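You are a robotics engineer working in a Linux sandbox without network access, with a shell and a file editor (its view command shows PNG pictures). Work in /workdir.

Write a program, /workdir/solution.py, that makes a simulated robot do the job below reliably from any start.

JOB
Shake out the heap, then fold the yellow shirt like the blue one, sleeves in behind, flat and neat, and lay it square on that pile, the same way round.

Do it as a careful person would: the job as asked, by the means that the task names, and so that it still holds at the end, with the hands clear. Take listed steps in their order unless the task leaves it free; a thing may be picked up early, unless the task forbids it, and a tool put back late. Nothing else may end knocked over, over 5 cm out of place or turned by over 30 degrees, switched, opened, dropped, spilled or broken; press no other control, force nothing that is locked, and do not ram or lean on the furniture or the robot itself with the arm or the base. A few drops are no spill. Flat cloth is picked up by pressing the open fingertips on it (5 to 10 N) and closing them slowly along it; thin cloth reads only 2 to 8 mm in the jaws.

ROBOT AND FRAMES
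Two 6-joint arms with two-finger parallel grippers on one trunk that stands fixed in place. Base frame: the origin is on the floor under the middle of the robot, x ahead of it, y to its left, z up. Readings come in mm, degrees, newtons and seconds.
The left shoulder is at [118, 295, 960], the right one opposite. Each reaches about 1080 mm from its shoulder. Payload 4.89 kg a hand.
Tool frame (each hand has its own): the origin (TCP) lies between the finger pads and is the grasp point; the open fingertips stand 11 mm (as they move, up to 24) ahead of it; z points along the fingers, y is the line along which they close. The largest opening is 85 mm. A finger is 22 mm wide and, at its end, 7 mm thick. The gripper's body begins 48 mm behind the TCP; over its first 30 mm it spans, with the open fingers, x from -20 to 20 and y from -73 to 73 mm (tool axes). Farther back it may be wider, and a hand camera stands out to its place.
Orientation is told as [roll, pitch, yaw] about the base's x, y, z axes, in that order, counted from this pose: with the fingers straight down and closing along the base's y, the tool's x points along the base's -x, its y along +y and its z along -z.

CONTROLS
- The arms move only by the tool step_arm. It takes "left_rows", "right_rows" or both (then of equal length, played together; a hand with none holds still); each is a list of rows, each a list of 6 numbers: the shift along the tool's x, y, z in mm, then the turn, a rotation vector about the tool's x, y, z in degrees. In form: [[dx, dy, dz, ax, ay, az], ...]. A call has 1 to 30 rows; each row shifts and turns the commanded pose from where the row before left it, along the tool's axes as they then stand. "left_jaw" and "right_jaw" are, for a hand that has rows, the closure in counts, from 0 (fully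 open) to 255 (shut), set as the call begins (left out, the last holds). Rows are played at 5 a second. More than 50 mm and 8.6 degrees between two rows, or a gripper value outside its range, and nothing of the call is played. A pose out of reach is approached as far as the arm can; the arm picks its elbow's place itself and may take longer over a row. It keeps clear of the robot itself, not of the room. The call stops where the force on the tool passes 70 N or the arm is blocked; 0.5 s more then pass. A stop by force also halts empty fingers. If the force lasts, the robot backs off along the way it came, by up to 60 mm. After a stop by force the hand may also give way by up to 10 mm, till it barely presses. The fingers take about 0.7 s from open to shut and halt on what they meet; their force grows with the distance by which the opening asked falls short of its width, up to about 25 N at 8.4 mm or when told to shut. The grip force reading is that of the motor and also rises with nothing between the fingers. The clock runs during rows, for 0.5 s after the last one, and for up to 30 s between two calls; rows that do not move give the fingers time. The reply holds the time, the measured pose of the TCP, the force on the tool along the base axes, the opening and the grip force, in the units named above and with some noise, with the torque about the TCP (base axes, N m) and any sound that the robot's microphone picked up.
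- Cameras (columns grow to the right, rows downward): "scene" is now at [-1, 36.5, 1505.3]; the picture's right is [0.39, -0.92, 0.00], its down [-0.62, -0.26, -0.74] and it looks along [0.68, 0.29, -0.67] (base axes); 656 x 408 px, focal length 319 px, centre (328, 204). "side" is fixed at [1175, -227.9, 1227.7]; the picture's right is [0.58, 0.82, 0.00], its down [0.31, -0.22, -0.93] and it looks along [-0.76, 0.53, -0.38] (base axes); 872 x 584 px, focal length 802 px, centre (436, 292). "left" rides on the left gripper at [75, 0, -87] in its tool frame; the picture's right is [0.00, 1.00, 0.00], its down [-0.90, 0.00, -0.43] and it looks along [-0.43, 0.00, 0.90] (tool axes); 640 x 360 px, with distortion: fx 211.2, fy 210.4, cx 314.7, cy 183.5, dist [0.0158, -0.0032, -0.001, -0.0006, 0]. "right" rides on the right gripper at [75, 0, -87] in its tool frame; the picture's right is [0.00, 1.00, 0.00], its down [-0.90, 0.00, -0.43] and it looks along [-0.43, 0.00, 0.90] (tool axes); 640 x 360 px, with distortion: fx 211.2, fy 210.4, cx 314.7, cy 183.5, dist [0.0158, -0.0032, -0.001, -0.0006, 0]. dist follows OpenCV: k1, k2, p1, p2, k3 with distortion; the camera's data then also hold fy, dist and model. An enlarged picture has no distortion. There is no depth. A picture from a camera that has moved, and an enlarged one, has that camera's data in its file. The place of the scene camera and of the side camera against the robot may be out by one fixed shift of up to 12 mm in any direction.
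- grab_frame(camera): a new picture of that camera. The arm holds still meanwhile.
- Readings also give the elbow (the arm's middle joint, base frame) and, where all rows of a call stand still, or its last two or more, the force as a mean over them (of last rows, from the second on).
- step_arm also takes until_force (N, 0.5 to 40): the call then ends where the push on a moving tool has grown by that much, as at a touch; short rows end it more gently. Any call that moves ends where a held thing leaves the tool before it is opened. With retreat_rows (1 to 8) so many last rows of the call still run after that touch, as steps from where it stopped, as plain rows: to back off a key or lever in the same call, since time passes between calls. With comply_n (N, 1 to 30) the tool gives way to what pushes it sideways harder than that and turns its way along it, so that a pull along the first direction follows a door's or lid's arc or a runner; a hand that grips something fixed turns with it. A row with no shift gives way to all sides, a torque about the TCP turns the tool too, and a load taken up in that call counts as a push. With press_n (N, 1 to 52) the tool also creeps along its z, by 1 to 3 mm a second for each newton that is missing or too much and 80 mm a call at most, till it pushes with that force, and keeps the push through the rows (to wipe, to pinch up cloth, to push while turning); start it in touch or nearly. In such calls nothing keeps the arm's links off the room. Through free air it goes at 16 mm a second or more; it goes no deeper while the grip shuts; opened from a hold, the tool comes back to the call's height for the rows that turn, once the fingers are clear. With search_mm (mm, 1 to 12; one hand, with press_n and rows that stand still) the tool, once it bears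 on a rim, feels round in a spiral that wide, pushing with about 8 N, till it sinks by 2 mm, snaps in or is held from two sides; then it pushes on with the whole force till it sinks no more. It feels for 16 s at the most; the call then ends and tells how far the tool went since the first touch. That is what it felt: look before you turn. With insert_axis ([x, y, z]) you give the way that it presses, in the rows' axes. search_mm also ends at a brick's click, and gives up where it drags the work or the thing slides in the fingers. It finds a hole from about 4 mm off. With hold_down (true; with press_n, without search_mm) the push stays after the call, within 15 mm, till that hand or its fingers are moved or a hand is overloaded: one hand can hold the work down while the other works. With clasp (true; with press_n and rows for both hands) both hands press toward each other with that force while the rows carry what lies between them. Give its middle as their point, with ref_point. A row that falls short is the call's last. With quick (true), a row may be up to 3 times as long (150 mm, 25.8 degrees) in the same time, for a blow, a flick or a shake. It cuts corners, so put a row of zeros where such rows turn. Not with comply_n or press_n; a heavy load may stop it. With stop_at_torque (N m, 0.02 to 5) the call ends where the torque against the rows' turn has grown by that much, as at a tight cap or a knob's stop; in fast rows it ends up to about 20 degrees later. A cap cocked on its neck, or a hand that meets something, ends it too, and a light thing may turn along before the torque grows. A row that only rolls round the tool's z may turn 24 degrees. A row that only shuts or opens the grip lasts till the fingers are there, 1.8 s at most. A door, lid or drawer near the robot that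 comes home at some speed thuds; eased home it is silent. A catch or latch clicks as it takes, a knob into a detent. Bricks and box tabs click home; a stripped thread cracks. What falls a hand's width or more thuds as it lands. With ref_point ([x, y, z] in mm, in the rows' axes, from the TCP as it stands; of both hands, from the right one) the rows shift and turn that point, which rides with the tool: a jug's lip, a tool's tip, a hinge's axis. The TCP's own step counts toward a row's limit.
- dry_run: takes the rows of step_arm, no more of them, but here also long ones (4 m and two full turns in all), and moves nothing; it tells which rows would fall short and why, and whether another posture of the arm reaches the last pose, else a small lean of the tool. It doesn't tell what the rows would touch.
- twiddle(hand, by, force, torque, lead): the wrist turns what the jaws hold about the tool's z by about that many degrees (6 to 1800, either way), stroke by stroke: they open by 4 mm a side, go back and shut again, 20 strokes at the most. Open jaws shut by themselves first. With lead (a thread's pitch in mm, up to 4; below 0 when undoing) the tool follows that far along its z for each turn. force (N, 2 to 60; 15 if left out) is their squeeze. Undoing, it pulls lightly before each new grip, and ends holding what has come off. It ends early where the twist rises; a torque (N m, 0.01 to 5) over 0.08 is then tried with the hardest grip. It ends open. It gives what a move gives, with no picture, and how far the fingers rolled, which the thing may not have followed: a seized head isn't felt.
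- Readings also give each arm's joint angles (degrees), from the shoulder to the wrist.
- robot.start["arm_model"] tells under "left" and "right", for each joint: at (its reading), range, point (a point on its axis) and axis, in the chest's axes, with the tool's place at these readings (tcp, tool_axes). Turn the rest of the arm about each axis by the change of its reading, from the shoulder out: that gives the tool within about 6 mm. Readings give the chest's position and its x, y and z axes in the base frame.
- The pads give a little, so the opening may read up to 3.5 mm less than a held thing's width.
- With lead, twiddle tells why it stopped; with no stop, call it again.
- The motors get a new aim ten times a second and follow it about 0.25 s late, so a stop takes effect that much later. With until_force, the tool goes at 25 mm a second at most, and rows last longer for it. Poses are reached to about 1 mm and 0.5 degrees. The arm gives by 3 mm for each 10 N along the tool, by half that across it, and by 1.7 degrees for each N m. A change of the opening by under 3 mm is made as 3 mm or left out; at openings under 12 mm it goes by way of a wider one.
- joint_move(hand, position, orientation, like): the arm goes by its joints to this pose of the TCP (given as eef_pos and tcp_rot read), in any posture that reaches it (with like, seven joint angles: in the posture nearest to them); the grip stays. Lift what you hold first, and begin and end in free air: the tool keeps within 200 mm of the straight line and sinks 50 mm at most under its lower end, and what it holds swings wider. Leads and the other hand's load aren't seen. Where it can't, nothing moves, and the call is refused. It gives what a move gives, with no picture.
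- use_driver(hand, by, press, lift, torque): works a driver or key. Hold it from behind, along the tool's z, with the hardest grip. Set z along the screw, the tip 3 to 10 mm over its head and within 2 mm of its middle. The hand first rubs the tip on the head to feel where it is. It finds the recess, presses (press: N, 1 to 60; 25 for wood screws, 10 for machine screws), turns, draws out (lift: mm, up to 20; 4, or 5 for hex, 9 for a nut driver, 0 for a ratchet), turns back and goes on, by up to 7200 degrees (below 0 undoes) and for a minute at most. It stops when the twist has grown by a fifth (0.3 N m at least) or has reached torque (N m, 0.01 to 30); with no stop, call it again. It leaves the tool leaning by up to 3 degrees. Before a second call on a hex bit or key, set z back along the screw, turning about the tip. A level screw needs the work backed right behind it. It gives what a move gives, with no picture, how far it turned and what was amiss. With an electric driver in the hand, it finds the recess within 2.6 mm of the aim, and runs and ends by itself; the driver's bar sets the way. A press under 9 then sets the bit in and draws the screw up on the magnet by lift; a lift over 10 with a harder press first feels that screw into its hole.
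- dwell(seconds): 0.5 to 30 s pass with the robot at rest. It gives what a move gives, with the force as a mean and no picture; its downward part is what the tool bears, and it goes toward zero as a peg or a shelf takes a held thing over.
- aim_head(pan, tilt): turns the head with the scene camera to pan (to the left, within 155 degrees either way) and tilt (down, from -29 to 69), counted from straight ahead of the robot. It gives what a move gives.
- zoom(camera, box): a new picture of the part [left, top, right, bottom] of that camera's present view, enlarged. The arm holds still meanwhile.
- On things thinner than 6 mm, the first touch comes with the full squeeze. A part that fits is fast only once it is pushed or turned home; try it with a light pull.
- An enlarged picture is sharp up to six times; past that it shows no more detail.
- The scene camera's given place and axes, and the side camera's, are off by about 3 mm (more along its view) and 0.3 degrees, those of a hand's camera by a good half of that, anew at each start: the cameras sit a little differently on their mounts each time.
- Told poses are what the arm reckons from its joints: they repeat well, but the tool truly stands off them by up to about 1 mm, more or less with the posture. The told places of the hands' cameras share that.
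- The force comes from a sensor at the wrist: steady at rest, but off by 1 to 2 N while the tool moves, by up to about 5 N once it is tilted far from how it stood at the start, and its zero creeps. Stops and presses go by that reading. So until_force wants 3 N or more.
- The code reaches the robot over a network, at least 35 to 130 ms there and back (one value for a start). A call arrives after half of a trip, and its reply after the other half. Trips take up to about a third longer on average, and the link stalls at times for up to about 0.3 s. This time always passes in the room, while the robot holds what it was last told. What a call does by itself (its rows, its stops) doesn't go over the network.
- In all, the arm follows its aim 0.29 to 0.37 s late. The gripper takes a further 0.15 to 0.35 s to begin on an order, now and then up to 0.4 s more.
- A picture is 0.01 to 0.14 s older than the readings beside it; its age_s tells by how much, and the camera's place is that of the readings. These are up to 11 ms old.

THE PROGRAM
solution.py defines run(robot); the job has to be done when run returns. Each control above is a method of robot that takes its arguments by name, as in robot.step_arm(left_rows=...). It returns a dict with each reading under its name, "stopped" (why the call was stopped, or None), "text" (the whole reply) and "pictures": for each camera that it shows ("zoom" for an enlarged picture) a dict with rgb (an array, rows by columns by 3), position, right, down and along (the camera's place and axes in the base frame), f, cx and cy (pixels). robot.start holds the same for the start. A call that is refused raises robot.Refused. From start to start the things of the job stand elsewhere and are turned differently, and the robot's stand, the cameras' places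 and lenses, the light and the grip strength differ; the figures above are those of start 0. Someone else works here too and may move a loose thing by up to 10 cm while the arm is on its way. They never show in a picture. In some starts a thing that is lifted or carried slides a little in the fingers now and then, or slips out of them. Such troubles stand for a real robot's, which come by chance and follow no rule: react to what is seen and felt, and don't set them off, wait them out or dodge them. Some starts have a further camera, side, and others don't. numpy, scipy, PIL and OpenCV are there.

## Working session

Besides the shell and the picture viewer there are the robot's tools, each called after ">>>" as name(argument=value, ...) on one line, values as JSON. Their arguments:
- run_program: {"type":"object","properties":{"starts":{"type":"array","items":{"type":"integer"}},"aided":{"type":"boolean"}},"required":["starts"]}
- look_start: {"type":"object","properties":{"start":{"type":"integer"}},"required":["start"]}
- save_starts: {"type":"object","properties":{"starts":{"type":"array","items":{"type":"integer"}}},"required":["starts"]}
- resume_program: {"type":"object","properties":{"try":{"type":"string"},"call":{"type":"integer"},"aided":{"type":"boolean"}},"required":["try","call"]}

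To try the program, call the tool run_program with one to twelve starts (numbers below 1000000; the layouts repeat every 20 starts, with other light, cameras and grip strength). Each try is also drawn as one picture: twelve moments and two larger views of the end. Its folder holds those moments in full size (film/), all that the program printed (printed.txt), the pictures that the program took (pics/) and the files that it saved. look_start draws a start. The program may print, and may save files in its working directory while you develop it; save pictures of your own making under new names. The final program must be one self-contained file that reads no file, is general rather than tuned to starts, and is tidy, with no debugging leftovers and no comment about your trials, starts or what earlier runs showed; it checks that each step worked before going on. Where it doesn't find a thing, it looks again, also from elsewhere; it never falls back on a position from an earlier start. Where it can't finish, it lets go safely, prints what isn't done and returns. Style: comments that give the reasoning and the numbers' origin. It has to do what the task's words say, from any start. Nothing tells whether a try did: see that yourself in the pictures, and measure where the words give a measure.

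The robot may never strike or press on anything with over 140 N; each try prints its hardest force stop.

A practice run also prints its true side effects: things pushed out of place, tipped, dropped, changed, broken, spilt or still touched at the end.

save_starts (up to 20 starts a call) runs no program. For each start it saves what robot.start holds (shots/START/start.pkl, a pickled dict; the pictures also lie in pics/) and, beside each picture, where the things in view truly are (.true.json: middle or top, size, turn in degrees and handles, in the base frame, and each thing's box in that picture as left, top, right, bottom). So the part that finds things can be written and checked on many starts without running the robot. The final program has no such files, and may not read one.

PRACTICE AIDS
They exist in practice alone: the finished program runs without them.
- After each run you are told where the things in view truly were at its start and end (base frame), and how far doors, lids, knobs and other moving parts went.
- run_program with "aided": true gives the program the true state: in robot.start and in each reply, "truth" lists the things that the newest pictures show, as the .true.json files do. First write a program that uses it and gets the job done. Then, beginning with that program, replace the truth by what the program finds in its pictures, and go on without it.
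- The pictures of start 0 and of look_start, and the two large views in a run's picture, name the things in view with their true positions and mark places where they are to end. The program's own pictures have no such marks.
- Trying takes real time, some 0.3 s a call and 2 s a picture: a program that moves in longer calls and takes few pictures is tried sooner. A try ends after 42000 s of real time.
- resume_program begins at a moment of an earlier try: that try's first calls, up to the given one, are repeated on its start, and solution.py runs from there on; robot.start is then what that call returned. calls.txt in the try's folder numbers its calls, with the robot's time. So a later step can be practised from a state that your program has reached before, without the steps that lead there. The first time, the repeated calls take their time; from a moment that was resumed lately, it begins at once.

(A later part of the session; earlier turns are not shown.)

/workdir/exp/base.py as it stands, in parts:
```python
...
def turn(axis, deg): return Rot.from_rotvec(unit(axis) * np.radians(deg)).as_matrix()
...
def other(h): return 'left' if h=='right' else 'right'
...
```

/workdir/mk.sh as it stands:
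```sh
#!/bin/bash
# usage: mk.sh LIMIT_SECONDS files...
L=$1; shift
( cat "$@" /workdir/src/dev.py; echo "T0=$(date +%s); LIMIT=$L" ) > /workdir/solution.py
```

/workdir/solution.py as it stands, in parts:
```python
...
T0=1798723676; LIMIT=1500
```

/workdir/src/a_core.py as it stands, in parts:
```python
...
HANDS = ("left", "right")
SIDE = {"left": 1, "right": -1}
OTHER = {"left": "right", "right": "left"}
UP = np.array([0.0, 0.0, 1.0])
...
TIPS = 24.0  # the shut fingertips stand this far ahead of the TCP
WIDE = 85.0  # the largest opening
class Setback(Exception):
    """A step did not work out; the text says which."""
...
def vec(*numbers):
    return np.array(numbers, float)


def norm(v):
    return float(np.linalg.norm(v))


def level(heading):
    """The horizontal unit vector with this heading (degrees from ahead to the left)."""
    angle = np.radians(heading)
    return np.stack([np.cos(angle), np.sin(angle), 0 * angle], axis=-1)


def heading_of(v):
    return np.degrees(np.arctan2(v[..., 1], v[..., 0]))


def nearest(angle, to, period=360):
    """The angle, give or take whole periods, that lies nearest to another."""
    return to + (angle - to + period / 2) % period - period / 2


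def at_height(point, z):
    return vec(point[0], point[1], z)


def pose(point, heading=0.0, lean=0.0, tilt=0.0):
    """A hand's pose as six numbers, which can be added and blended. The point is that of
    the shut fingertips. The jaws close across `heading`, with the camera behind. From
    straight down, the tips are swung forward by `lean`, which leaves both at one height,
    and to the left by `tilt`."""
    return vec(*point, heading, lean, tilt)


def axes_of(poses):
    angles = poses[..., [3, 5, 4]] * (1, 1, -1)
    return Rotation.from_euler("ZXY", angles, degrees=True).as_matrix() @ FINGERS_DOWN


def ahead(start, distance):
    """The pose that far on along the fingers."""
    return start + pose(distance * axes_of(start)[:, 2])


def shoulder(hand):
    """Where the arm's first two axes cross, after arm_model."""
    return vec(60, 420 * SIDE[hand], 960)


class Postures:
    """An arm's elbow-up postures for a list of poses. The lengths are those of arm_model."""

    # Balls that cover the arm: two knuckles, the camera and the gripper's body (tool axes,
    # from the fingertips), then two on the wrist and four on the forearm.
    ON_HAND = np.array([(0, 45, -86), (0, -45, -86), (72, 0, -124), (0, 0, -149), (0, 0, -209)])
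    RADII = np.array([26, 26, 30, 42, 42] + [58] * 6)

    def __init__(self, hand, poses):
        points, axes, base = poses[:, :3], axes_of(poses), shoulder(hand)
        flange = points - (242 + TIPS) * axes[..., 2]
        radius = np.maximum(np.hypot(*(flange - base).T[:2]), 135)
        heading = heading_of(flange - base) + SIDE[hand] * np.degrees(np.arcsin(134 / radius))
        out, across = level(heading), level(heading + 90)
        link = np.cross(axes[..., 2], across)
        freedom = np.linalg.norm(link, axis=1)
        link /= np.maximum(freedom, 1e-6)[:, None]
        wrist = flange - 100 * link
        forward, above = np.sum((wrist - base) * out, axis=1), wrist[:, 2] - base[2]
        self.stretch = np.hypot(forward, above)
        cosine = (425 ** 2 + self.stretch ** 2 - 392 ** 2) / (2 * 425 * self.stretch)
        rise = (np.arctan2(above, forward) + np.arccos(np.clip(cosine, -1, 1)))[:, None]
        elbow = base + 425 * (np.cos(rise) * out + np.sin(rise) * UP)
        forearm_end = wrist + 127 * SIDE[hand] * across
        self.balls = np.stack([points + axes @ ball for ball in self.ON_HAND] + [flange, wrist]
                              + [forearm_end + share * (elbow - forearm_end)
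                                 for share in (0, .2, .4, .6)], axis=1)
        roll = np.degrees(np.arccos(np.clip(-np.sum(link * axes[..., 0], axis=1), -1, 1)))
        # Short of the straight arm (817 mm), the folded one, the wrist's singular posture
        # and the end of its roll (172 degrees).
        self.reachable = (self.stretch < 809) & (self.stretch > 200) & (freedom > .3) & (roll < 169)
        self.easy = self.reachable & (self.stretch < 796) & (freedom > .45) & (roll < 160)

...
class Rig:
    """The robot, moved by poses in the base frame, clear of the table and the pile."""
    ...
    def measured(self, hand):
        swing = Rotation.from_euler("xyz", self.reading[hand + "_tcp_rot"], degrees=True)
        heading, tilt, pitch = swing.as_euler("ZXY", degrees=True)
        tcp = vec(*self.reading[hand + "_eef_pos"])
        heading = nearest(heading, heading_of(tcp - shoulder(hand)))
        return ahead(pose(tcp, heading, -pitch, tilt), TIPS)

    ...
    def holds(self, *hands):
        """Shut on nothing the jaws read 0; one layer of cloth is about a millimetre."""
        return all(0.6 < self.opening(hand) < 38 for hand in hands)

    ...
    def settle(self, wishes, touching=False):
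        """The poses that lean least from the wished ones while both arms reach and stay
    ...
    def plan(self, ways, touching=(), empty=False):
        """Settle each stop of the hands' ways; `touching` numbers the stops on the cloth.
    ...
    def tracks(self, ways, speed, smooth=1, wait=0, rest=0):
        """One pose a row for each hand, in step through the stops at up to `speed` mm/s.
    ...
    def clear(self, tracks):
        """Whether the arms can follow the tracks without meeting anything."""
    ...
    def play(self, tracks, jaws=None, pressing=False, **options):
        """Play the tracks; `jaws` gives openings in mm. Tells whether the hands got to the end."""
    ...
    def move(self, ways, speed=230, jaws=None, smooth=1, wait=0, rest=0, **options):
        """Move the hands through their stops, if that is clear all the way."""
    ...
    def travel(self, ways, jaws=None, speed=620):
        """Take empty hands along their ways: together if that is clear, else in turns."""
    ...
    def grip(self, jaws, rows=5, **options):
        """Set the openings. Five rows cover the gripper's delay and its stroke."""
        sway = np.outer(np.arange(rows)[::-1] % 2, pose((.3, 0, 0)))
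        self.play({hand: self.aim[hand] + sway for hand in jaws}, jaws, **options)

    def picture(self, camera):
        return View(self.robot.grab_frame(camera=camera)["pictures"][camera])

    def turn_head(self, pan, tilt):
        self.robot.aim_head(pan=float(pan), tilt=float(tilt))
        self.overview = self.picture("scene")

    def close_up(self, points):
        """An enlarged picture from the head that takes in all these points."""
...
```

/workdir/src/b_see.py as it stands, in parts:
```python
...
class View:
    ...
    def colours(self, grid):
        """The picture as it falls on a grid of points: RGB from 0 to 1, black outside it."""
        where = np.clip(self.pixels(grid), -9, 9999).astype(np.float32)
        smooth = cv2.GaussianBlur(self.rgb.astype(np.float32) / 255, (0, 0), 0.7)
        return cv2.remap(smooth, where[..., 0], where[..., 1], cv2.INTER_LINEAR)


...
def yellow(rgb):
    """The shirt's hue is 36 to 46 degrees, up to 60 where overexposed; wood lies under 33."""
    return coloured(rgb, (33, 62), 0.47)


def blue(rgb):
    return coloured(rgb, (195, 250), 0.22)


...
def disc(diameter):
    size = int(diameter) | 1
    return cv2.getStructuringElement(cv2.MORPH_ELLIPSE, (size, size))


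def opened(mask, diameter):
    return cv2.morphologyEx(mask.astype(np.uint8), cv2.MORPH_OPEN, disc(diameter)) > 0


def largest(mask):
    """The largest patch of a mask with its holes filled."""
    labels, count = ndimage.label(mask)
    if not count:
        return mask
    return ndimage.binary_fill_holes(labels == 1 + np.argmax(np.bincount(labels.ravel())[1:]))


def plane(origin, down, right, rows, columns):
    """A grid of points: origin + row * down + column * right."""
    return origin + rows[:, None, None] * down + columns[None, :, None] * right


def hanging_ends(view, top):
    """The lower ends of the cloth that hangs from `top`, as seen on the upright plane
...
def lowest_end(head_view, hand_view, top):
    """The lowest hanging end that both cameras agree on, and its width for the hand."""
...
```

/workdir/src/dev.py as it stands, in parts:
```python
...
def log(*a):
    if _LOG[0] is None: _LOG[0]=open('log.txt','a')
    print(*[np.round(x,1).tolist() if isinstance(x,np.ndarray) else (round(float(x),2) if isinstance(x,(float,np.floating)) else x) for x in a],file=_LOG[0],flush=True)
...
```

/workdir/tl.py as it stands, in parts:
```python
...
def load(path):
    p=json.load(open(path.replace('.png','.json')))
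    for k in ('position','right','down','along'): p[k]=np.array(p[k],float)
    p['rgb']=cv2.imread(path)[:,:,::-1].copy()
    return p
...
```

```bash
cd /workdir; python3 - <<'E'
s=open('src/a_core.py').read()
s=s.replace("""    # from the fingertips), then two on the wrist and four on the forearm.""","""    # from the fingertips), then two on the wrist, four on the forearm, four on the upper arm.""")
s=s.replace("[58] * 6)","[58] * 6 + [66] * 4)")
s=s.replace("""                                 for share in (0, .2, .4, .6)], axis=1)""","""                                 for share in (0, .2, .45, .7)]
                              + [base - 138 * SIDE[hand] * across + share * (elbow - base)
                                 for share in (.25, .5, .75, 1)], axis=1)""")
open('src/a_core.py','w').write(s)
E
cat >> src/b_see.py <<'E'

def floor_plan(middle, reach, step, heading=0.0):
    """A level square grid round `middle`; rows run along `heading`, columns to its left."""
    steps = np.arange(-reach, reach + step / 2, step)
    return plane(middle, level(heading), level(heading + 90), steps, steps)


def workspace(z, step=5.0):
    """A grid over all that the arms can reach ahead of the robot."""
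    return plane(vec(0, 0, z), level(0), level(90),
                 np.arange(250, 1100, step), np.arange(-450, 800, step))


def height_of_laundry(first_view, second_view):
    """The height at which the yellow and blue patches of two views fall on each other."""
    def overlap(z):
        one, two = (view.colours(workspace(z, 10)) for view in (first_view, second_view))
        return sum(np.sum(colour(one) & colour(two)) / (1 + np.sum(colour(two)))
                   for colour in (yellow, blue))
    best = max(range(500, 950, 10), key=overlap)
    return best if overlap(best) > 0.5 else None


def bare_top(view, z, known):
    """The grid and mask of the bare table top: all that is tinted like the surroundings of
    the point `known`. Shade changes the log tint by under 0.05; the floor's is 0.35 off."""
    grid = workspace(z)
    rgb = view.colours(grid)
    tint = np.log(rgb[..., 1:] + .01) - np.log(rgb[..., :1] + .01)
    seen = (rgb.sum(2) > .2) & ~yellow(rgb) & ~blue(rgb)
    sample = seen & (np.linalg.norm(grid - at_height(known, z), axis=2) < 170)
    if not sample.any():
        return grid, sample
    alike = np.linalg.norm(tint - np.median(tint[sample], axis=0), axis=2) < .17
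    return grid, largest(opened(alike & seen, 3)) & alike


class Pile:
    """The pile's top: its middle, the heading to its collar, its length and its width."""

    def __init__(self, middle, heading, length, width):
        self.middle, self.heading, self.length, self.width = middle, heading, length, width

    @classmethod
    def seen_in(cls, view, near):
        """The pile in a view from above, or None if no whole oblong of blue is there."""
        grid = floor_plan(near, 260, 2)
        points = grid[largest(opened(blue(view.colours(grid)), 9))]
        if len(points) < 3000:
            return None
        (x, y), sides, angle = cv2.minAreaRect(points[:, :2].astype(np.float32))
        if len(points) * 4 < .88 * sides[0] * sides[1]:
            return None
        ways = [cls(vec(x, y, near[2]), nearest(angle + 90 * quarter, 0),
                    sides[quarter % 2], sides[1 - quarter % 2]) for quarter in range(4)]
        return max(ways, key=lambda pile: pile.seams(view))

    def seams(self, view):
        """How much fine line work shows where the collar would be."""
        grid = plane(self.middle, level(self.heading), level(self.heading + 90),
                     np.arange(.12 * self.length, .43 * self.length),
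                     np.arange(-.3 * self.width, .3 * self.width))
        light = np.log(view.colours(grid).sum(2) + .03)
        return np.std(cv2.GaussianBlur(light, (0, 0), 2) - cv2.GaussianBlur(light, (0, 0), 6))

    def distance(self, points):
        """The level distance to it; the shirts below may stand out by 12 mm."""
        offsets = points - self.middle
        return np.hypot(*(np.maximum(abs(offsets @ level(self.heading + angle)) - size / 2 - 12, 0)
                          for angle, size in ((0, self.length), (90, self.width))))


class Cloth:
    """The yellow shirt as it lies round `near`, seen from above."""

    STEP = 2.0

    def __init__(self, view, near, heading=0.0):
        self.heading = heading
        self.grid = floor_plan(near, 440, self.STEP, heading)
        self.rgb = view.colours(self.grid)
        self.mask = largest(opened(yellow(self.rgb), 3))
        self.points = self.grid[self.mask]
        self.area = len(self.points) * self.STEP ** 2

    def depth(self, mask):
        return self.STEP * cv2.distanceTransform(mask.astype(np.uint8), cv2.DIST_L2, 5)

    def trunk(self):
        """The points of what is over 100 mm wide, which leaves out the sleeves. The 24 mm
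        more put back the corners."""
        return self.grid[self.mask & (self.depth(self.depth(self.mask) < 50) < 74)]

    def end_corners(self, heading):
        """The left and right corners of the trunk's end that points toward `heading`."""
        points = self.trunk()
        if not len(points):
            raise Setback("the shirt's body was not in sight")
        along = points @ level(heading)
        points = points[along > along.max() - 90]
        return [points[np.argsort(points @ level(heading + angle))[-3:]].mean(0)
                for angle in (45, -45)]


def hanging_sheet(view, left, right):
    """The cloth that hangs between two points, seen on their upright plane in steps of
    3 mm: its outline's mask, and the mask of its yellow."""
    grid = plane((left + right) / 2, -UP, level(heading_of(right - left)),
                 np.arange(0, 600, 3.), np.arange(-210, 210, 3.))
    cloth = yellow(view.colours(grid))
    return largest(opened(cloth, 3)), cloth


def hem_hangs_free(view, left_cuff, right_cuff):
    """Held by its cuffs, the shirt drapes over its armpits. A free body ends in a level
    hem about a third of the span wide, and nearly as far down."""
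    mask, _ = hanging_sheet(view, left_cuff, right_cuff)
    depth = 3 * (len(mask) - np.argmax(mask[::-1], axis=0) - np.median(np.argmax(mask, axis=0)))
    depth, span = depth * mask.any(0), norm(left_cuff - right_cuff)
    return depth.max() > .27 * span and .32 < 3 * np.sum(depth > depth.max() - 45) / span < .45


E
cat > src/c_job.py <<'E'
# ---------------------------------------------------------------- the job

HANG = vec(700, 80, 1590)  # as high as both arms reach, in full view of the head
# Heading and lean of a hand that holds the cloth up there, and of one that takes its end.
HOLD = {"left": (-25, 75), "right": (40, 85)}
TAKE = {"left": (-22, 72), "right": (55, 72)}


def both(value):
    return {hand: value for hand in HANDS}


def by_hand(stops):
    """From a list of stops, each with a pose for every hand, to a way for every hand."""
    return {hand: [stop[hand] for stop in stops] for hand in stops[0]}


def raised(start, height):
    return start + pose(height * UP)


class Job:
    def __init__(self, robot):
        self.rig = Rig(robot)
        self.edge = 480.0  # the x of the table's near edge; until it is seen, where hands wait
        self.hem = None  # the middle of the lying hem, and the heading that it points to

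    # ---- looking round

    def aside(self, hand):
        """Out of the cameras' way, but over the table in case cloth clings to the hand."""
        return pose((max(self.edge + 20, 470), {"left": 720, "right": -230}[hand], 1080),
                    {"left": 0, "right": 30}[hand])

    def go(self, goals, jaws=None):
        """Send empty hands to these poses by way of free air; a hand with none steps aside."""
        rig, ways = self.rig, {}
        for hand in HANDS:
            start, goal = rig.aim[hand], goals.get(hand, self.aside(hand))
            ways[hand] = [raised(end, max(rig.table + 110 - end[2], 0)) for end in (start, goal)]
            ways[hand].append(goal)
        if not rig.travel(ways, jaws):
            raise Setback("a hand was stopped on its way")

    def look_down(self, hand, target, heading, height=540):
        """A picture from above, with `target` 16 degrees over the picture's middle, clear
        of the fingers. Where the arm can't get right above, it looks from nearer by."""
        for back in range(0, 700, 30):
            eye = pose(target + height * UP - back * level(heading), heading,
                       np.degrees(np.arctan2(back, height)) + 16 - 25.5)
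            stand = eye + pose(axes_of(eye) @ vec(-75, 0, 87 + TIPS))
            if Postures(hand, stand[None]).easy[0]:
                self.go({hand: stand}, {hand: WIDE})
                return self.rig.picture(hand)
        raise Setback("a thing lies out of the arms' reach")

    def feel_height(self, hand, point):
        """Lower the shut fingertips from `point` till they touch."""
        rig = self.rig
        start = rig.settle({hand: pose(point, heading_of(point - shoulder(hand)))}, True)[0]
        if not start:
            raise Setback("a thing lies out of the arms' reach")
        self.go(start, {hand: 0})
        rig.play(rig.tracks({hand: [raised(start[hand], -140)]}, 25), until_force=3)
        if not rig.reading["stopped"]:
            raise Setback("nothing was felt under the hand")
        touch = rig.measured(hand)
        return touch[2] - 11 * abs(np.sin(np.radians(touch[4])))

    def overview(self, colour, z):
        """The middle of the largest patch of a colour, as the head sees it at height z.
        The robot's own blue caps are off the table."""
        self.go({})
        for pan in (18, -15, 45):
            if pan != 18:
                self.rig.turn_head(pan, 38)
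            grid = workspace(z)
            mask = opened(colour(self.rig.picture("scene").colours(grid)), 5)
            labels, _ = ndimage.label(mask)
            rim = np.concatenate([labels[0], labels[-1], labels[:, 0], labels[:, -1]])
            points = grid[largest(mask & ~np.isin(labels, rim) if colour is blue else mask)]
            if pan != 18:
                self.rig.turn_head(18, 38)
            if len(points) > 300:
                return points.mean(0)
        raise Setback(f"the {colour.__name__} shirt was not found")

    def survey(self):
        """Find the table's height and near edge, and the pile."""
        rig = self.rig
        self.go({})
        rig.turn_head(18, 38)
        for y in (260, 0, 520):
            self.go({"left": pose((570, y, 1170), 0, 0)})
            view = rig.picture("left")
            height = height_of_laundry(rig.overview, view)
            if height:
                break
        else:
            raise Setback("the shirts were not found")
        heap, pile = self.overview(yellow, height), self.overview(blue, height)
        grid, bare = bare_top(view, height - 40, heap)
        spots = grid[ndimage.binary_erosion(bare, disc(29)) & (grid[..., 1] > 100)]
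        if not len(spots):
            raise Setback("no bare place was found on the table")
        spot = spots[np.argmin(np.linalg.norm(spots - vec(550, 600, height), axis=1))]
        rig.table = self.feel_height("left", at_height(spot, height + 10))
        grid, bare = bare_top(view, rig.table, heap)
        self.edge = float(np.median(grid[np.argmax(bare, axis=0), 0, 0][bare.any(0)]))
        self.find_pile(pile)
        pile, rig.pile = rig.pile.middle, None
        self.find_pile(at_height(pile, self.feel_height("right", pile + 35 * UP)))

    def find_pile(self, near):
        for heading, height in ((20, 340), (50, 480), (-10, 480)):
            pile = Pile.seen_in(self.look_down("right", near, heading, height), near)
            if pile:
                self.rig.pile = pile
                return
            near = self.overview(blue, near[2])
        raise Setback("the pile could not be made out")

    # ---- from the heap to both cuffs
    # Whatever it hangs from, a long-sleeved shirt's lowest point is a cuff or a corner of
    # the hem; from either of those, the lowest is a cuff.

    @staticmethod
    def lookout(hand, z):
        return ahead(pose(at_height(HANG, z), *TAKE[hand]), -140)

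    @staticmethod
    def holding(hand, point):
        return ahead(pose(point, *HOLD[hand]), TIPS)

    def lift_heap(self, attempt):
        """Take the heap well inside its outline, each time elsewhere, and hang it up.
        Returns the hand that has it."""
        rig = self.rig
        near = self.overview(yellow, rig.table + 25)
        hand = "left" if near[1] > -20 else "right"
        heading = -20 * SIDE[hand]
        cloth = Cloth(self.look_down(hand, near, heading, 380), near)
        if cloth.area < 5000:
            return None
        depth = cloth.depth(cloth.mask & (rig.pile.distance(cloth.grid) > 0))
        inside = cloth.grid[depth >= min(depth.max() * .8, 35)]
        wanted = inside.mean(0) + min(attempt, 1) * 50 * level(100 * attempt)
        spot = inside[np.argmin(np.linalg.norm(inside - wanted, axis=1))]
        way = rig.plan({hand: [pose(at_height(spot, rig.table + z), heading) for z in (90, 22)]})
        if not way:
            raise Setback("the shirt lies out of reach")
        self.go({hand: way[hand][0]}, {hand: 42})
        rig.move(way, 120)
        rig.grip({hand: 0})
        if not rig.holds(hand):
            return None
        free = OTHER[hand]
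        stand = self.lookout(free, 1200)
        rig.move({hand: [pose(at_height(spot, rig.table + 310), heading, 24),
                         self.holding(hand, HANG)],
                  free: [.7 * rig.aim[free] + .3 * stand, stand]}, 500, {free: WIDE}, smooth=5)
        return hand

    def take_lowest(self, holder):
        """The free hand takes the lowest end. Returns the hands' distance."""
        rig, hand = self.rig, OTHER[holder]
        for attempt in range(5):
            head = rig.close_up([HANG + vec(0, y, z) for y in (-170, 170) for z in (-150, -850)])
            ends = hanging_ends(head, HANG)
            if not ends or not rig.holds(holder):
                return None
            end, width = lowest_end(head, rig.picture(hand), HANG)
            if end is None or end[2] > ends[0][0][2] + 110:
                rig.move({hand: [self.lookout(hand, max(ends[0][0][2], rig.table + 150))]}, 500)
                continue
            end[2] = max(end[2] + 10, rig.table + 135)
            if width > 58:  # two ends side by side: take one of them
                end += 38 * level(TAKE[hand][0] + 90 + 180 * attempt)
            grasp = ahead(pose(end, *TAKE[hand]), TIPS + 4)
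            rig.move(rig.plan({hand: [ahead(grasp, -80), grasp]}))
            rig.grip({hand: 0}, 6)
            if rig.holds(*HANDS):
                return norm((rig.aim[hand] - rig.aim[holder])[:3])
            rig.move({hand: [ahead(rig.aim[hand], -75), self.lookout(hand, end[2])]},
                     jaws={hand: WIDE}, rest=3)
        return None

    def hand_over(self, holder, distance):
        """Let the cloth down onto the other hand, which then hangs it up."""
        rig, hand = self.rig, OTHER[holder]
        gap, side = min(.8 * distance, 300), SIDE[holder]
        top = self.holding(hand, vec(700, 200, 1330))
        low = pose(top[:3] + gap * vec(0, .9 * side, -.3), -50 * side, 45)
        rising, sinking = (rig.aim[hand] + top) / 2, (rig.aim[holder] + low) / 2
        sinking[:3] = rising[:3] + gap * vec(0, .75 * side, .6)
        rig.move(rig.plan({hand: [rising, top], holder: [sinking, low]}), 450)
        rig.grip({holder: WIDE}, 3)
        away, stand = ahead(rig.aim[holder], -90), self.lookout(holder, rig.table + 160)
        rig.move({hand: [raised(top, 40), self.holding(hand, at_height(HANG, 1400)),
                         self.holding(hand, HANG)],
                  holder: [away, .6 * away + .4 * stand, stand]}, 520, smooth=7)

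    def take_cuffs(self, attempt):
        """Returns the span from cuff to cuff. No other two points lie over 640 mm apart."""
        holder = self.lift_heap(attempt)
        for _ in range(4):
            span = holder and self.take_lowest(holder)
            if not span:
                break
            if span > 640:
                return span
            self.hand_over(holder, span)
            holder = OTHER[holder]
        raise Setback("the cuffs were not caught")

    # ---- shaking out

    @staticmethod
    def cuff_stop(middle, span, slope=0, lean=45):
        """The hands `span` apart, the left one higher by `slope` degrees."""
        half = span / 2 * vec(0, *level(slope)[:2])
        return {"left": pose(middle + half, -35, lean), "right": pose(middle - half, 50, lean)}

    def carry(self, stops, speed, **options):
        """Move what the hands hold through the stops, and make sure they still have it."""
        arrived = self.rig.move(self.rig.plan(by_hand(stops)), speed, **options)
        if not self.rig.holds(*stops[0]):
            raise Setback("the shirt slipped out of the fingers")
        if not arrived:
            raise Setback("a hand was stopped on its way")

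    def snap(self, middle, span, sways):
        """Let the shirt sag and snap it taut, once for each sway along x."""
        rig, stops = self.rig, []
        for sway in sways:
            stops += [self.cuff_stop(middle + vec(share * sway, 0, z), span - slack)
                      for share, z, slack in ((0, 0, 115), (-1, -50, 230), (-1, -50, 230),
                                              (0, 25, 0), (1, 25, 0))]
        stops += [self.cuff_stop(middle, span)] * 2
        rig.play({hand: np.array(way) for hand, way in by_hand(stops).items()}, quick=True)
        if not rig.holds(*HANDS):
            raise Setback("the shirt slipped out of the fingers")

    def shake_out(self, span):
        """Spread the sleeves and shake till the body hangs free. It may have come to
        ride on the line of the sleeves; then tipping that line the other way throws it off."""
        rig, middle = self.rig, vec(690, 200, 1230)
        upright = 90 * np.sign(rig.aim["left"][2] - rig.aim["right"][2])
        start, end, stops = dict(rig.aim), self.cuff_stop(middle, span), []
        for share in (.25, .5, .75):
            centre = (1 - share) * (start["left"] + start["right"])[:3] / 2 + share * middle
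            stops.append(self.cuff_stop(centre, .96 * span, (1 - share) * upright))
            for hand in HANDS:
                stops[-1][hand][3:] = ((1 - share) * start[hand] + share * end[hand])[3:]
        self.carry(stops + [end], 400)
        for attempt in range(5):
            if attempt and attempt % 2 == V("tip_parity", 0):
                self.carry([self.cuff_stop(middle - vec(0, 120, 0) * share, .97 * span,
                                           -.8 * share * upright, 45 + 30 * share)
                            for share in (.33, .67, 1, .67, .33, 0)], 450, smooth=2)
                upright = -upright
            self.snap(middle, span, (70, -70, 70, 70) if attempt else (40, -40))
            view = rig.close_up([middle + vec(0, y, z) for y in (-300, 300) for z in (20, -420)])
            if hem_hangs_free(view, rig.aim["left"][:3], rig.aim["right"][:3]):
                return
        raise Setback("the body stayed wound round the sleeves")

    def lay_by_cuffs(self, span):
        """Touch the hem down and draw the body out from it, away from the robot."""
        rig = self.rig
        spot = vec(max(self.edge + 30, 520), max(rig.pile.middle[1] + 410, 280), rig.table)
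        self.carry([self.cuff_stop(spot + vec(x, 0, z), span - slack, lean=lean)
                    for x, z, slack, lean in ((10, 440, 20, 45), (10, 340, 20, 45),
                                              (290, 130, 30, 30), (380, 80, 190, 0))],
                   330, smooth=3)
        rig.grip(both(WIDE), 3)
        self.hem = spot + vec(100, 0, 0), 180.0

    # ---- pinching

    def on_cloth(self, stop, surface, opening=0):
        """The stop at the height at which its lowest edge just meets `surface`. The tips
        swing back on an arc, by 13 mm when wide open."""
        lean = np.radians(stop[4])
        back = 13 * (opening / WIDE) ** 2.7
        return raised(stop, surface - stop[2] + 11 * abs(np.sin(lean)) - back * np.cos(lean))

    def pinch(self, stops, opening, thickness=2):
        """Press the open fingertips on the cloth and shut them along it."""
        rig = self.rig
        surface = rig.table + thickness
        self.go({hand: self.on_cloth(stop, surface + 14, opening) for hand, stop in stops.items()},
                dict.fromkeys(stops, opening))
        if V("fast", 0):
            rig.move({hand: [self.on_cloth(stop, surface - 2, opening)]
                      for hand, stop in stops.items()}, 45, pressing=True)
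            rig.grip(dict.fromkeys(stops, 0), pressing=True)
        else:
            rig.move({hand: [self.on_cloth(stop, surface - 2, opening)]
                      for hand, stop in stops.items()}, 45, pressing=True)
            rig.play({hand: np.array([rig.aim[hand]] * 2) for hand in stops},
                     dict.fromkeys(stops, 0), press_n=7)
        return rig.holds(*stops)

    def let_go(self, hands, opening=30):
        self.rig.grip(dict.fromkeys(hands, opening), 2)

    # ---- laying it face down

    @staticmethod
    def pair_stop(middle, heading, span, rolls):
        """Both hands on an edge that lies across `heading`, closing across that edge."""
        return {hand: pose(middle + SIDE[hand] * span / 2 * level(heading + 90),
                           heading + rolls[hand]) for hand in HANDS}

    def take_hem(self, facing, later):
        """Pinch the hem near its corners, with the line between the hands lying across
        `facing`, and the wrists so that it can turn on to `later`."""
        rig = self.rig
        for attempt in range(3):
            middle, heading = self.hem
            cloth = Cloth(self.look_down("left", middle - 60 * level(heading),
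                                         nearest(heading, -45, 180), 430), middle + 2 * UP)
            left, right = cloth.end_corners(heading)
            self.width = norm(left - right)
            log("hem", left, right, self.width)
            if not 190 < self.width < 330:
                raise Setback("the hem did not come to lie straight")
            self.hem = middle, heading = (left + right) / 2, heading_of(left - right) - 90
            span = self.width - 36 - 8 * attempt
            grasp = middle - (12 + 6 * attempt) * level(heading)
            facing = nearest(heading, facing, 180)
            way = rig.plan(by_hand([self.pair_stop(grasp, facing, span, both(90)),
                                    self.pair_stop(vec(720, 150, rig.table + 100), later, span,
                                                   both(90))]), touching=[0], empty=True)
            if not way:
                raise Setback("the hem lies out of reach")
            if self.pinch({hand: way[hand][0] for hand in HANDS}, 44):
                return facing, span, {hand: way[hand][0][3] - facing for hand in HANDS}
            VAR["fast"] = 0
            self.let_go(HANDS)
        raise Setback("the hem could not be pinched")

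    def choose_place(self, drop):
        """Where the hem is to lie, and its heading: the cuffs trail behind it by `drop`,
        just on the table, the side passes the pile, and the arms need to lean least."""
        rig, places = self.rig, []
        # The right side of the lying shirt: how far behind the hem, and how far out.
        outline = np.c_[np.linspace(-20, drop, 12), np.linspace(.5, .76, 12) * self.width]
        for heading, margin in itertools.product(range(-60, 1, 10), (15, 75, 135)):
            side = -outline @ np.array([level(heading), level(heading + 90)])
            hem = vec(self.edge + margin - side[-1, 0], 500, rig.table)
            while hem[1] > 50 and rig.pile.distance(hem + side).min() > 35:
                hem[1] -= 10
            key_stops = [self.pair_stop(hem - back * level(heading), heading, span, both(90))
                         for back, span in ((0, self.width - 36), (0, 140), (.85 * drop, 140))]
            cost = sum(rig.settle(stop, True)[1] for stop in key_stops) - 5 * margin
            places.append((cost, hem, float(heading)))
        cost, hem, heading = min(places, key=lambda place: place[0])
        if not np.isfinite(cost):
            raise Setback("there is no room to lay the shirt out")
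        log("place", cost, hem, heading)
        return hem, heading

    def lay_face_down(self):
        """Hang the shirt by its hem and draw it out over the table, away from the robot:
        the side that faced away ends below. If that is the back, the hands change places
        first, by way of a quarter turn, putting it down, and another quarter turn."""
        rig, facing, later = self.rig, 0.0, -90.0
        for _ in range(3):
            facing, span, rolls = self.take_hem(facing, later)

            def stop(middle, heading, z):
                return self.pair_stop(at_height(middle, rig.table + z), heading, span, rolls)

            middle, heading = self.hem
            peeled, show = middle - 90 * level(heading), vec(700, 220, 0)
            self.carry([stop(middle, facing, 40), stop(peeled, facing, 260),
                        stop((peeled + show) / 2, facing * .6, 460), stop(show, 0, 540)],
                       420, smooth=4, rest=2)
            left, right = rig.aim["left"][:3], rig.aim["right"][:3]
            view = rig.close_up([left + vec(0, 150, 0), right - vec(0, 150, 540)])
            mask, plain = hanging_sheet(view, left, right)
            drop = 3 * np.flatnonzero(mask.any(1)).max(initial=0)
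            self.length = 3 * np.flatnonzero(mask[:, 55:85].any(1)).max(initial=0)
            # The print on the chest is 3000 mm2; the back is plain.
            printed = 9 * np.sum(opened(mask & ~plain, 3)[:, 40:100])
            log("hang", drop, self.length, printed)
            if not 1.3 < drop / self.width < 2.1:
                raise Setback("the shirt did not hang straight from its hem")
            if printed < 900:
                self.hem = hem, heading = self.choose_place(drop - 20)
                self.carry([stop(hem - share * drop * level(heading), heading, z) for share, z in
                            ((.95, drop + 40), (.9, drop - 40), (.5, .42 * drop), (.12, 35),
                             (0, 14))], 260, smooth=3)
                self.let_go(HANDS)
                return
            hem = vec(max(self.edge + 170, 660), max(rig.pile.middle[1] + 230, 120), rig.table)
            self.carry([stop(hem + vec(x, y, 0), heading, z) for x, y, heading, z in
                        ((50, 130, -45, 510), (70, 200, -80, drop), (50, 200, -90, 250),
                         (0, 30, -90, 40), (0, 0, -90, 14))], 420, smooth=2)
            self.let_go(HANDS)
            self.hem, facing, later = (hem, -90.0), 90.0, -60.0
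        raise Setback("the shirt could not be turned face down")


E
cat > exp/e4.py <<'E'
class Job2(Job):
    def flat(s):
        hem,hd=s.hem; c=Cloth(s.look_down('left',hem-270*level(hd),hd),hem-230*level(hd)+2*UP,hd); return c
    def frame(s,c):
        l,r=c.end_corners(s.hem[1]); hem=at_height((l+r)/2,s.rig.table); hd=heading_of(l-r)-90
        Q=c.trunk()-hem; S,T=-Q@level(hd),Q@level(hd+90)
        ss=np.arange(25,200,12.); mid=[(T[abs(S-a)<3].max()+T[abs(S-a)<3].min())/2 for a in ss]
        k,b=np.polyfit(ss,mid,1); log('frame',hem,hd,np.degrees(k),b,norm(l-r))
        s.hem=hem+b*level(hd+90),hd-.6*np.degrees(k)
    def at(s,a,t,z=0):
        hem,hd=s.hem; return at_height(hem-a*level(hd)+t*level(hd+90),s.rig.table+z)
    def local(s,P):
        hem,hd=s.hem; Q=P-hem; return -Q@level(hd),Q@level(hd+90)
    def fold(s,ways,opening,speed,thick=2):
        rig=s.rig; way=rig.plan(ways,touching=[0],empty=True)
        if not way: raise Setback('no fold plan')
        if not s.pinch({h:w[0] for h,w in way.items()},opening,thick):
            VAR['fast']=0; s.let_go(way); return None
        return way
    def sleeve(s,c,sg):
        rig=s.rig; hd=s.hem[1]
        cuffs=[vec(*p) for p in rig.robot.shirt['own_corners'][:2]]; cuff=max(cuffs,key=lambda p:sg*s.local(p)[1])
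        D=np.linalg.norm((c.points-cuff)[:,:2],axis=1); g=c.points[D<40].mean(0); b=c.points[D<85].mean(0)
        out=nearest(heading_of(g-b),hd+180); log('cuff',cuff,s.local(cuff),g,out)
        k=V('reach',1.0); a0,t0=s.local(g); R=235*k; F=90
        path=[(a0,t0*sg,0),(a0-15,t0*sg,50),(300,170,150),(190,F+20,R-8),(165,F-R*.55,R*.8),(160,F-R*.87,R*.42),(125,0,80),(110,25,22)]
        way=s.fold({'left':[pose(s.at(a,t*sg,z),out if i<2 else hd+180) for i,(a,t,z) in enumerate(path)]},60,200)
        if not way: return False
        w=way['left']; rig.move({'left':w[1:6]},220,smooth=2); s.peek(); rig.move({'left':w[6:]},200); s.let_go(['left'],40); return True
    def peek(s):
        s.rig.close_up([s.at(a,t) for a in(0,450) for t in(-200,200)])
    def tuck(s,c,a,sg,F,tilt):
        rig=s.rig; hd=s.hem[1]; S,T=s.local(c.points); T=T*sg; e=T[abs(S-a)<8].max(); log('tuck',a,sg,e)
        if e<F+22: return
        p=e-12; r=p-F; q=F-r+14
        path=[(p,0,0),(p-.3*r,.7*r,.3),(F,r,.7),(q,max(30,.4*r),1)]
        way=s.fold({'left':[pose(s.at(a,t*sg,z),hd) for t,z,f in path]},40,100)
        if not way: return
        w=way['left']; sign=sg*np.sign(np.cos(np.radians(w[0][3]-hd)))
        w=[x+pose((0,0,0),0,0,sign*tilt*f) for x,(_,_,f) in zip(w,path)]
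        rig.move(rig.plan({'left':w[1:]}),150); s.peek(); s.let_go(['left'],22)
        rig.move(rig.plan({'left':[rig.aim['left']+pose(-sg*30*level(hd+90)+3*UP)]}),100)

def run(robot):
    j=Job2(robot); rig=j.rig; j.survey(); p=rig.pile; log('survey',rig.table,j.edge,p.middle,p.heading,p.length,p.width,robot.pile)
    span=j.take_cuffs(0); log('span',span); j.shake_out(span); j.lay_by_cuffs(span); j.lay_face_down()
    c=j.flat(); j.frame(c); print('flat',rig.reading['clock'])
    if V('first','')=='hem': j.tuck(c,22,-1,84,45); c=j.flat()
    if V('first','')=='pit': j.tuck(c,195,-1,88,45); c=j.flat()
    for sg in(-1,1):
        for k in range(2):
            ok=j.sleeve(c,sg); c=j.flat()
            if ok: break
    j.tuck(c,22,-1,84,V('tilt',45)); j.flat()
VARS={0:dict(fast=0,reach=1.0),13:dict(fast=1,reach=.9,tilt=0),2:dict(fast=1,reach=1.0,first='hem'),12:dict(fast=0,reach=.9,first='pit'),
 3:dict(fast=1,tip_parity=0),4:dict(fast=0,tip_parity=1,first='hem'),6:dict(fast=1,tip_parity=1,reach=1.08),7:dict(fast=0,tip_parity=0,reach=.95),10:dict(fast=1,tip_parity=0,first='pit'),
 9:dict(fast=0,tip_parity=1,reach=1.08),11:dict(fast=1,reach=.95),1:dict(fast=0,tip_parity=1,tilt=0)}
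E
python3 - <<'E'
import pickle
ids={str(pickle.load(open(f'/workdir/shots/{i}/start.pkl','rb'))['left_eef_pos'][:2]+pickle.load(open(f'/workdir/shots/{i}/start.pkl','rb'))['right_eef_pos'][:2]):i for i in range(20)}
print(ids)
d=pickle.load(open(f'/workdir/shots/3/start.pkl','rb')); print({k:v for k,v in d['pictures']['scene'].items() if k!='rgb'})
print([ (pickle.load(open(f'/workdir/shots/{i}/start.pkl','rb'))['pictures']['left']['cx'],pickle.load(open(f'/workdir/shots/{i}/start.pkl','rb'))['pictures']['left']['f']) for i in range(20)])
E
```

```text
{'[570.7, 508.7, 558.1, -46.5]': 0, '[408.1, 513.0, 560.5, -9.0]': 1, '[431.3, 482.0, 560.6, 9.9]': 2, '[531.2, 491.8, 560.6, 0.9]': 3, '[452.1, 460.7, 559.7, -19.0]': 4, '[507.4, 605.1, 558.6, 43.1]': 5, '[472.0, 554.7, 560.0, 3.4]': 6, '[468.5, 470.1, 557.8, -53.7]': 7, '[482.3, 550.5, 559.6, -28.0]': 8, '[541.1, 569.7, 383.7, 53.2]': 9, '[441.1, 586.7, 560.5, -9.5]': 10, '[550.7, 102.5, 541.8, -507.1]': 11, '[528.4, 499.0, 560.2, -14.6]': 12, '[484.7, 578.4, 560.2, 23.7]': 13, '[409.3, 501.1, 471.4, 53.0]': 14, '[449.3, 632.1, 559.9, -11.3]': 15, '[420.5, 474.0, 469.3, 66.3]': 16, '[505.9, 550.2, 560.3, -1.9]': 17, '[388.9, 545.3, 560.6, 11.5]': 18, '[406.3, 433.1, 470.9, 54.1]': 19}
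{'position': array([ -20.2,   51.3, 1491.1]), 'right': array([ 0.6144, -0.789 ,  0.    ]), 'down': array([-0.615 , -0.479 , -0.6264]), 'along': array([ 0.4942,  0.3849, -0.7795]), 'f': 248.9, 'cx': 328.0, 'cy': 204.0, 'age_s': 0.046}
[(314.7, 211.2), (314.7, 211.2), (314.7, 211.2), (314.7, 211.2), (314.7, 211.2), (314.7, 211.2), (314.7, 211.2), (314.7, 211.2), (314.7, 211.2), (314.7, 211.2), (314.7, 211.2), (314.7, 211.2), (314.7, 211.2), (314.7, 211.2), (314.7, 211.2), (314.7, 211.2), (314.7, 211.2), (314.7, 211.2), (314.7, 211.2), (314.7, 211.2)]
```

```bash
cd /workdir; cat > src/dev.py <<'E'


# ======== development wrapper
import time as _time, traceback as _tb
_LOG=[None]; VAR={}
def V(name,default): return VAR.get(name,default)
_IDS=[[570.7,508.7],[408.1,513.0],[431.3,482.0],[531.2,491.8],[452.1,460.7],[507.4,605.1],[472.0,554.7],[468.5,470.1],[482.3,550.5],[541.1,569.7],[441.1,586.7],[550.7,102.5],[528.4,499.0],[484.7,578.4],[409.3,501.1],[449.3,632.1],[420.5,474.0],[505.9,550.2],[388.9,545.3],[406.3,433.1]]
def _r(x):
    if isinstance(x,np.ndarray): return np.round(x,1).tolist()
    if isinstance(x,(float,np.floating)): return round(float(x),2)
    if isinstance(x,(list,tuple)): return [_r(y) for y in x]
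    if isinstance(x,dict): return {k:_r(y) for k,y in x.items()}
    return x
def log(*a):
    if _LOG[0] is None: _LOG[0]=open('log.txt','a')
    print(*[_r(x) for x in a],file=_LOG[0],flush=True)
class _Late(BaseException): pass
class _Spy:
    def __init__(s,r): s._r=r; s.start=r.start; s.Refused=r.Refused; s.n=0; s.t0=_time.time(); s.shirt=None; s.pile=None
    def __getattr__(s,name):
        f=getattr(s._r,name)
        def call(**k):
            if LIMIT<_time.time()-T0 and _time.time()-s.t0>LIMIT-600: raise _Late()
            r=f(**k); s.n+=1
            o={a:b for a,b in k.items() if not a.endswith('rows') and a!='box'}
            hs=[h for h in HANDS if h+'_rows' in k and h+'_eef_pos' in r]
            who='>'.join(x.name for x in _tb.extract_stack() if x.filename.endswith('solution.py') and x.name not in('run','call','play','move','travel','picture','close_up'))
            log(f"#{s.n} {who} {name[:4]} {len(k[hs[0]+'_rows']) if hs else ''} {o} t={r.get('clock')} real={_time.time()-s.t0:.0f}",*[f"| {h[0]} {[round(x) for x in r[h+'_eef_pos']]} {[round(x) for x in r[h+'_tcp_rot']]} F{r[h+'_ft_force']} w{r[h+'_gripper_width']}" for h in hs], ('STOP '+r['stopped'][:110]) if r.get('stopped') else '')
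            extra=[l for l in r.get('text','').split('\n') if (l.split(':')[0] not in r or 'short' in l or 'sound' in l or 'heard' in l) and l!=r.get('stopped') and 'allow a turn' not in l]
            if extra and hs: log('    TEXT',' / '.join(extra)[:300])
            for t in r.get('truth') or []:
                if t['name']=='yellow shirt' and r.get('pictures'): s.shirt=t; log('    truth',{a:t[a] for a in t if a not in('name','box')})
                if t['name']=='folded blue shirt' and r.get('pictures'): s.pile=t
            return r
        return call
_run=run
def run(robot):
    d=np.linalg.norm(np.array(_IDS)-robot.start['left_eef_pos'][:2],axis=1); VAR.clear()
    if d.min()<3: VAR.update(globals().get('VARS',{}).get(int(d.argmin()),{}))
    log('VAR',VAR)
    try: _run(_Spy(robot))
    except _Late: print('cut by wall limit')
    except Exception: log(_tb.format_exc()); print(_tb.format_exc()[-120:])
E
cat > mock.py <<'E'
"""Kinematic stand-in with flat synthetic pictures: finds code errors and reach problems."""
import pickle, json, sys, time, traceback, inspect, io, numpy as np, cv2
from scipy.spatial.transform import Rotation as Rot
DOWN=np.diag([-1.,1,-1]); H=('left','right')
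EDGE={0:515,1:465,2:465,3:515,4:515,5:415,6:465,7:515,8:415,9:515,10:465,11:365,12:415,13:465,14:465,15:465,16:465,17:415,18:465,19:465}
lv=lambda h:np.array([np.cos(np.radians(h)),np.sin(np.radians(h)),0])
HALF=[(0,130),(230,157),(440,200),(445,150),(350,125),(385,57),(370,0)]
def sym(half): return half+[(a,-t) for a,t in half[::-1]]
class Mock:
    class Refused(Exception): pass
    def __init__(s,i,front=True):
        s.i=i; s.front=front; s.start=pickle.load(open(f'/workdir/shots/{i}/start.pkl','rb')); s.T={}
        for c in('scene','side','right','left'):
            try: s.T.update({t['name']:t for t in json.load(open(f'/workdir/shots/{i}/pics/000_{c}.true.json'))['things']})
            except FileNotFoundError: pass
        s.r=dict(s.start); s.p={h:(np.array(s.r[h+'_eef_pos']),Rot.from_euler('xyz',s.r[h+'_tcp_rot'],degrees=True).as_matrix()@DOWN) for h in H}
        s.head=(18,38); s.hangs=0; s.shape=None; s.wrapped=2; s.cpu=0
    def step_arm(s,**k):
        s.r=dict(s.r,stopped=None,pictures={}); q=3 if k.get('quick') else 1
        assert not(k.get('quick') and 'press_n' in k)
        assert len({len(k[h+'_rows']) for h in H if h+'_rows' in k})==1
        for h in H:
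            rows=k.get(h+'_rows')
            if rows is None: assert h+'_jaw' not in k; continue
            n=len(rows); assert 1<=n<=30; p,R=s.p[h]
            for j,r in enumerate(rows):
                assert np.linalg.norm(r[:3])<=50*q and np.linalg.norm(r[3:])<=8.6*q,r
                p=p+R@r[:3]; R=R@Rot.from_rotvec(r[3:],degrees=True).as_matrix()
                top=781 if np.linalg.norm((p-s.T['folded blue shirt']['centre'])[:2])<95 else 730
                if 'until_force' in k and (p+24*R[:,2])[2]-11*abs(R[2,0])<top+2: s.r['stopped']='touch'; n=j; break
            s.p[h]=(p,R); s.r[h+'_eef_pos']=p.round(1).tolist(); s.r[h+'_tcp_rot']=Rot.from_matrix(R@DOWN).as_euler('xyz',degrees=True).round(1).tolist()
            if h+'_jaw' in k: assert 0<=k[h+'_jaw']<=255; s.r[h+'_gripper_width']=max(4,85*(1-k[h+'_jaw']/255))
        s.r['clock']=round(s.r['clock']+n*.2+.65+(3 if 'press_n' in k else 0),1)
        return s.r
    def cam(s,c):
        if c=='scene':
            a=lv(s.head[0])*np.cos(np.radians(s.head[1]))-[0,0,np.sin(np.radians(s.head[1]))]; r=lv(s.head[0]-90)
            return dict(position=np.array([0,30,1505.]),right=r,down=np.cross(a,r),along=a,f=s.start['pictures']['scene']['f'],cx=328,cy=204),(408,656)
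        p,R=s.p[c]; return dict(position=p+R@[75,0,-87],right=R[:,1],down=R@[-.902,0,-.431],along=R@[-.431,0,.902],f=211.2,cx=314.7,cy=183.5),(360,640)
    def render(s,c,size,name):
        t0=time.process_time(); im=np.zeros((*size,3),np.uint8); im[:]=(85,65,55)
        def poly(P,col):
            Q=(np.array(P,float)-c['position'])@np.array([c['right'],c['down'],c['along']]).T; out=[]
            for a,b in zip(Q,np.roll(Q,-1,0)):
                if a[2]>20: out.append(a)
                if (a[2]>20)!=(b[2]>20): out.append(a+(b-a)*(20-a[2])/(b[2]-a[2]))
            if out: o=np.array(out); cv2.fillPoly(im,[np.int32(16*(o[:,:2]/o[:,2:]*c['f']+[c['cx'],c['cy']]))],col,cv2.LINE_8,4)
        E=EDGE[s.i]; poly([(E,-300,730),(E+810,-300,730),(E+810,940,730),(E,940,730)],(80,85,68))
        b=s.T['folded blue shirt']; m=np.array([*b['centre'][:2],781]); poly([m+129*lv(b['yaw']+45+90*k) for k in range(4)],(60,85,130))
        poly([m+60*lv(b['yaw']+90)+14*lv(60*k) for k in range(6)],(45,65,100))
        fr={}; f=sys._getframe()
        while f: fr.setdefault(f.f_code.co_name,f); f=f.f_back
        job=next((v for f in fr.values() for v in f.f_locals.values() if type(v).__name__.startswith('Job')),None)
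        Y=(200,150,40); tip={h:s.p[h][0]+24*s.p[h][1][:,2] for h in H}; mid=(tip['left']+tip['right'])/2; cuffs=[[0,0,0]]*4
        if 'take_lowest' in fr:
            L=(350,690)[min(fr['take_cuffs'].f_locals['_'],1)]; v=lv(np.degrees(np.arctan2(*(np.array([700,80])-c['position'][:2])[::-1]))+90)
            poly([np.array([700,80,1590-z])+t*v for z,t in((0,22),(L,22),(L,-22),(0,-22))],Y)
        elif 'shake_out' in fr:
            s.wrapped-=1; poly([mid+[0,t,-z] for z,t in sym([(60,200),(120,160),(280 if s.wrapped<0 else 200,128)])],Y)
        elif job is not None and job.hem and 'lift_heap' not in fr:
            if 'look_down' not in fr and mid[2]>1200:
                poly([mid+[0,t,-a] for a,t in sym(HALF)],Y)
                if s.front: poly([mid+[0,t,-a] for a,t in((230,35),(230,-35),(310,0))],(200,200,190)); s.front=False
            else:
                hem,hd=job.hem; W=lambda a,t:np.array([*hem[:2],732])-a*lv(hd)+t*lv(hd+90)
                if s.shape: s.shape(poly,W,job,fr)
                else: poly([W(a,t) for a,t in sym(HALF)],Y)
                cuffs=[W(440,175).tolist(),W(440,-175).tolist()]
        else: poly([np.array([*s.T['yellow shirt']['centre'][:2],765])+90*lv(30*k) for k in range(12)],Y)
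        s.cpu+=time.process_time()-t0
        return dict(pictures={name:dict(c,rgb=im)},truth=[dict(name='yellow shirt',own_corners=cuffs),b])
    def grab_frame(s,camera): return s.render(*s.cam(camera),camera)
    def zoom(s,camera,box):
        c,size=s.cam(camera); assert 0<=box[0]<box[2]<=size[1] and 0<=box[1]<box[3]<=size[0],box
        k=min(size[1]/(box[2]-box[0]),size[0]/(box[3]-box[1])); c.update(f=c['f']*k,cx=size[1]/2+(c['cx']-(box[0]+box[2])/2)*k,cy=size[0]/2+(c['cy']-(box[1]+box[3])/2)*k)
        return s.render(c,size,'zoom')
    def aim_head(s,pan,tilt): s.head=(pan,tilt); return s.r
    def dwell(s,seconds): return s.r
if __name__=='__main__':
    import solution as S
    for i in (map(int,sys.argv[1:]) if sys.argv[1:] else range(20)):
        S._LOG[0]=open(f'/tmp/mock{i}.txt','w'); m=Mock(i); t=time.process_time(); print(i,end=' '); S.run(m); print('   clock',m.r['clock'],'cpu',round(time.process_time()-t-m.cpu,1))
E
./mk.sh 8400 src/a_core.py src/b_see.py src/c_job.py exp/e4.py; python3 mock.py 0 3 9 11; tail -22 /tmp/mock0.txt | cut -c1-250
```

```text
0 ^^^^^^^^^^^^^^^^^^^^^^^^^^
AssertionError: [-46.937290580407435, 134.35283563780726, -59.12872659757468, 0.0, 0.0, 0.0]

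   clock 42.1 cpu 0.4
3 ^^^^^^^^^^^^^^^^^^^^^^^^^
AssertionError: [-46.937290580407414, 134.35283563780732, -59.128726597574705, 0.0, 0.0, 0.0]

   clock 42.1 cpu 0.3
9 t']['centre'])[:2])<95 else 730
                                 ~~~^^^^^^^^^^^^^^^^^^^^^
KeyError: 'folded blue shirt'

   clock 0.0 cpu 0.0
11 ^^^^^^^^^^^^^^^^^^^^^^^^^
AssertionError: [-46.937290580407414, 134.35283563780732, -59.128726597574705, 0.0, 0.0, 0.0]

   clock 42.8 cpu 0.3
  File "/workdir/solution.py", line 1039, in run
    try: _run(_Spy(robot))
         ~~~~^^^^^^^^^^^^^
  File "/workdir/solution.py", line 987, in run
    span=j.take_cuffs(0); log('span',span); j.shake_out(span); j.lay_by_cuffs(span); j.lay_face_down()
                                            ~~~~~~~~~~~^^^^^^
  File "/workdir/solution.py", line 797, in shake_out
    self.snap(middle, span, (70, -70, 70, 70) if attempt else (40, -40))
    ~~~~~~~~~^^^^^^^^^^^^^^^^^^^^^^^^^^^^^^^^^^^^^^^^^^^^^^^^^^^^^^^^^^^
  File "/workdir/solution.py", line 775, in snap
    rig.play({hand: np.array(way) for hand, way in by_hand(stops).items()}, quick=True)
    ~~~~~~~~^^^^^^^^^^^^^^^^^^^^^^^^^^^^^^^^^^^^^^^^^^^^^^^^^^^^^^^^^^^^^^^^^^^^^^^^^^^
  File "/workdir/solution.py", line 242, in play
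    self.reading = self.robot.step_arm(**order)
                   ~~~~~~~~~~~~~~~~~~~^^^^^^^^^
  File "/workdir/solution.py", line 1022, in call
    r=f(**k); s.n+=1
  File "/workdir/mock.py", line 27, in step_arm
    assert np.linalg.norm(r[:3])<=50*q and np.linalg.norm(r[3:])<=8.6*q,r
           ^^^^^^^^^^^^^^^^^^^^^^^^^^^^^^^^^^^^^^^^^^^^^^^^^^^^^^^^^^^^
AssertionError: [-46.937290580407435, 134.35283563780726, -59.12872659757468, 0.0, 0.0, 0.0]
```

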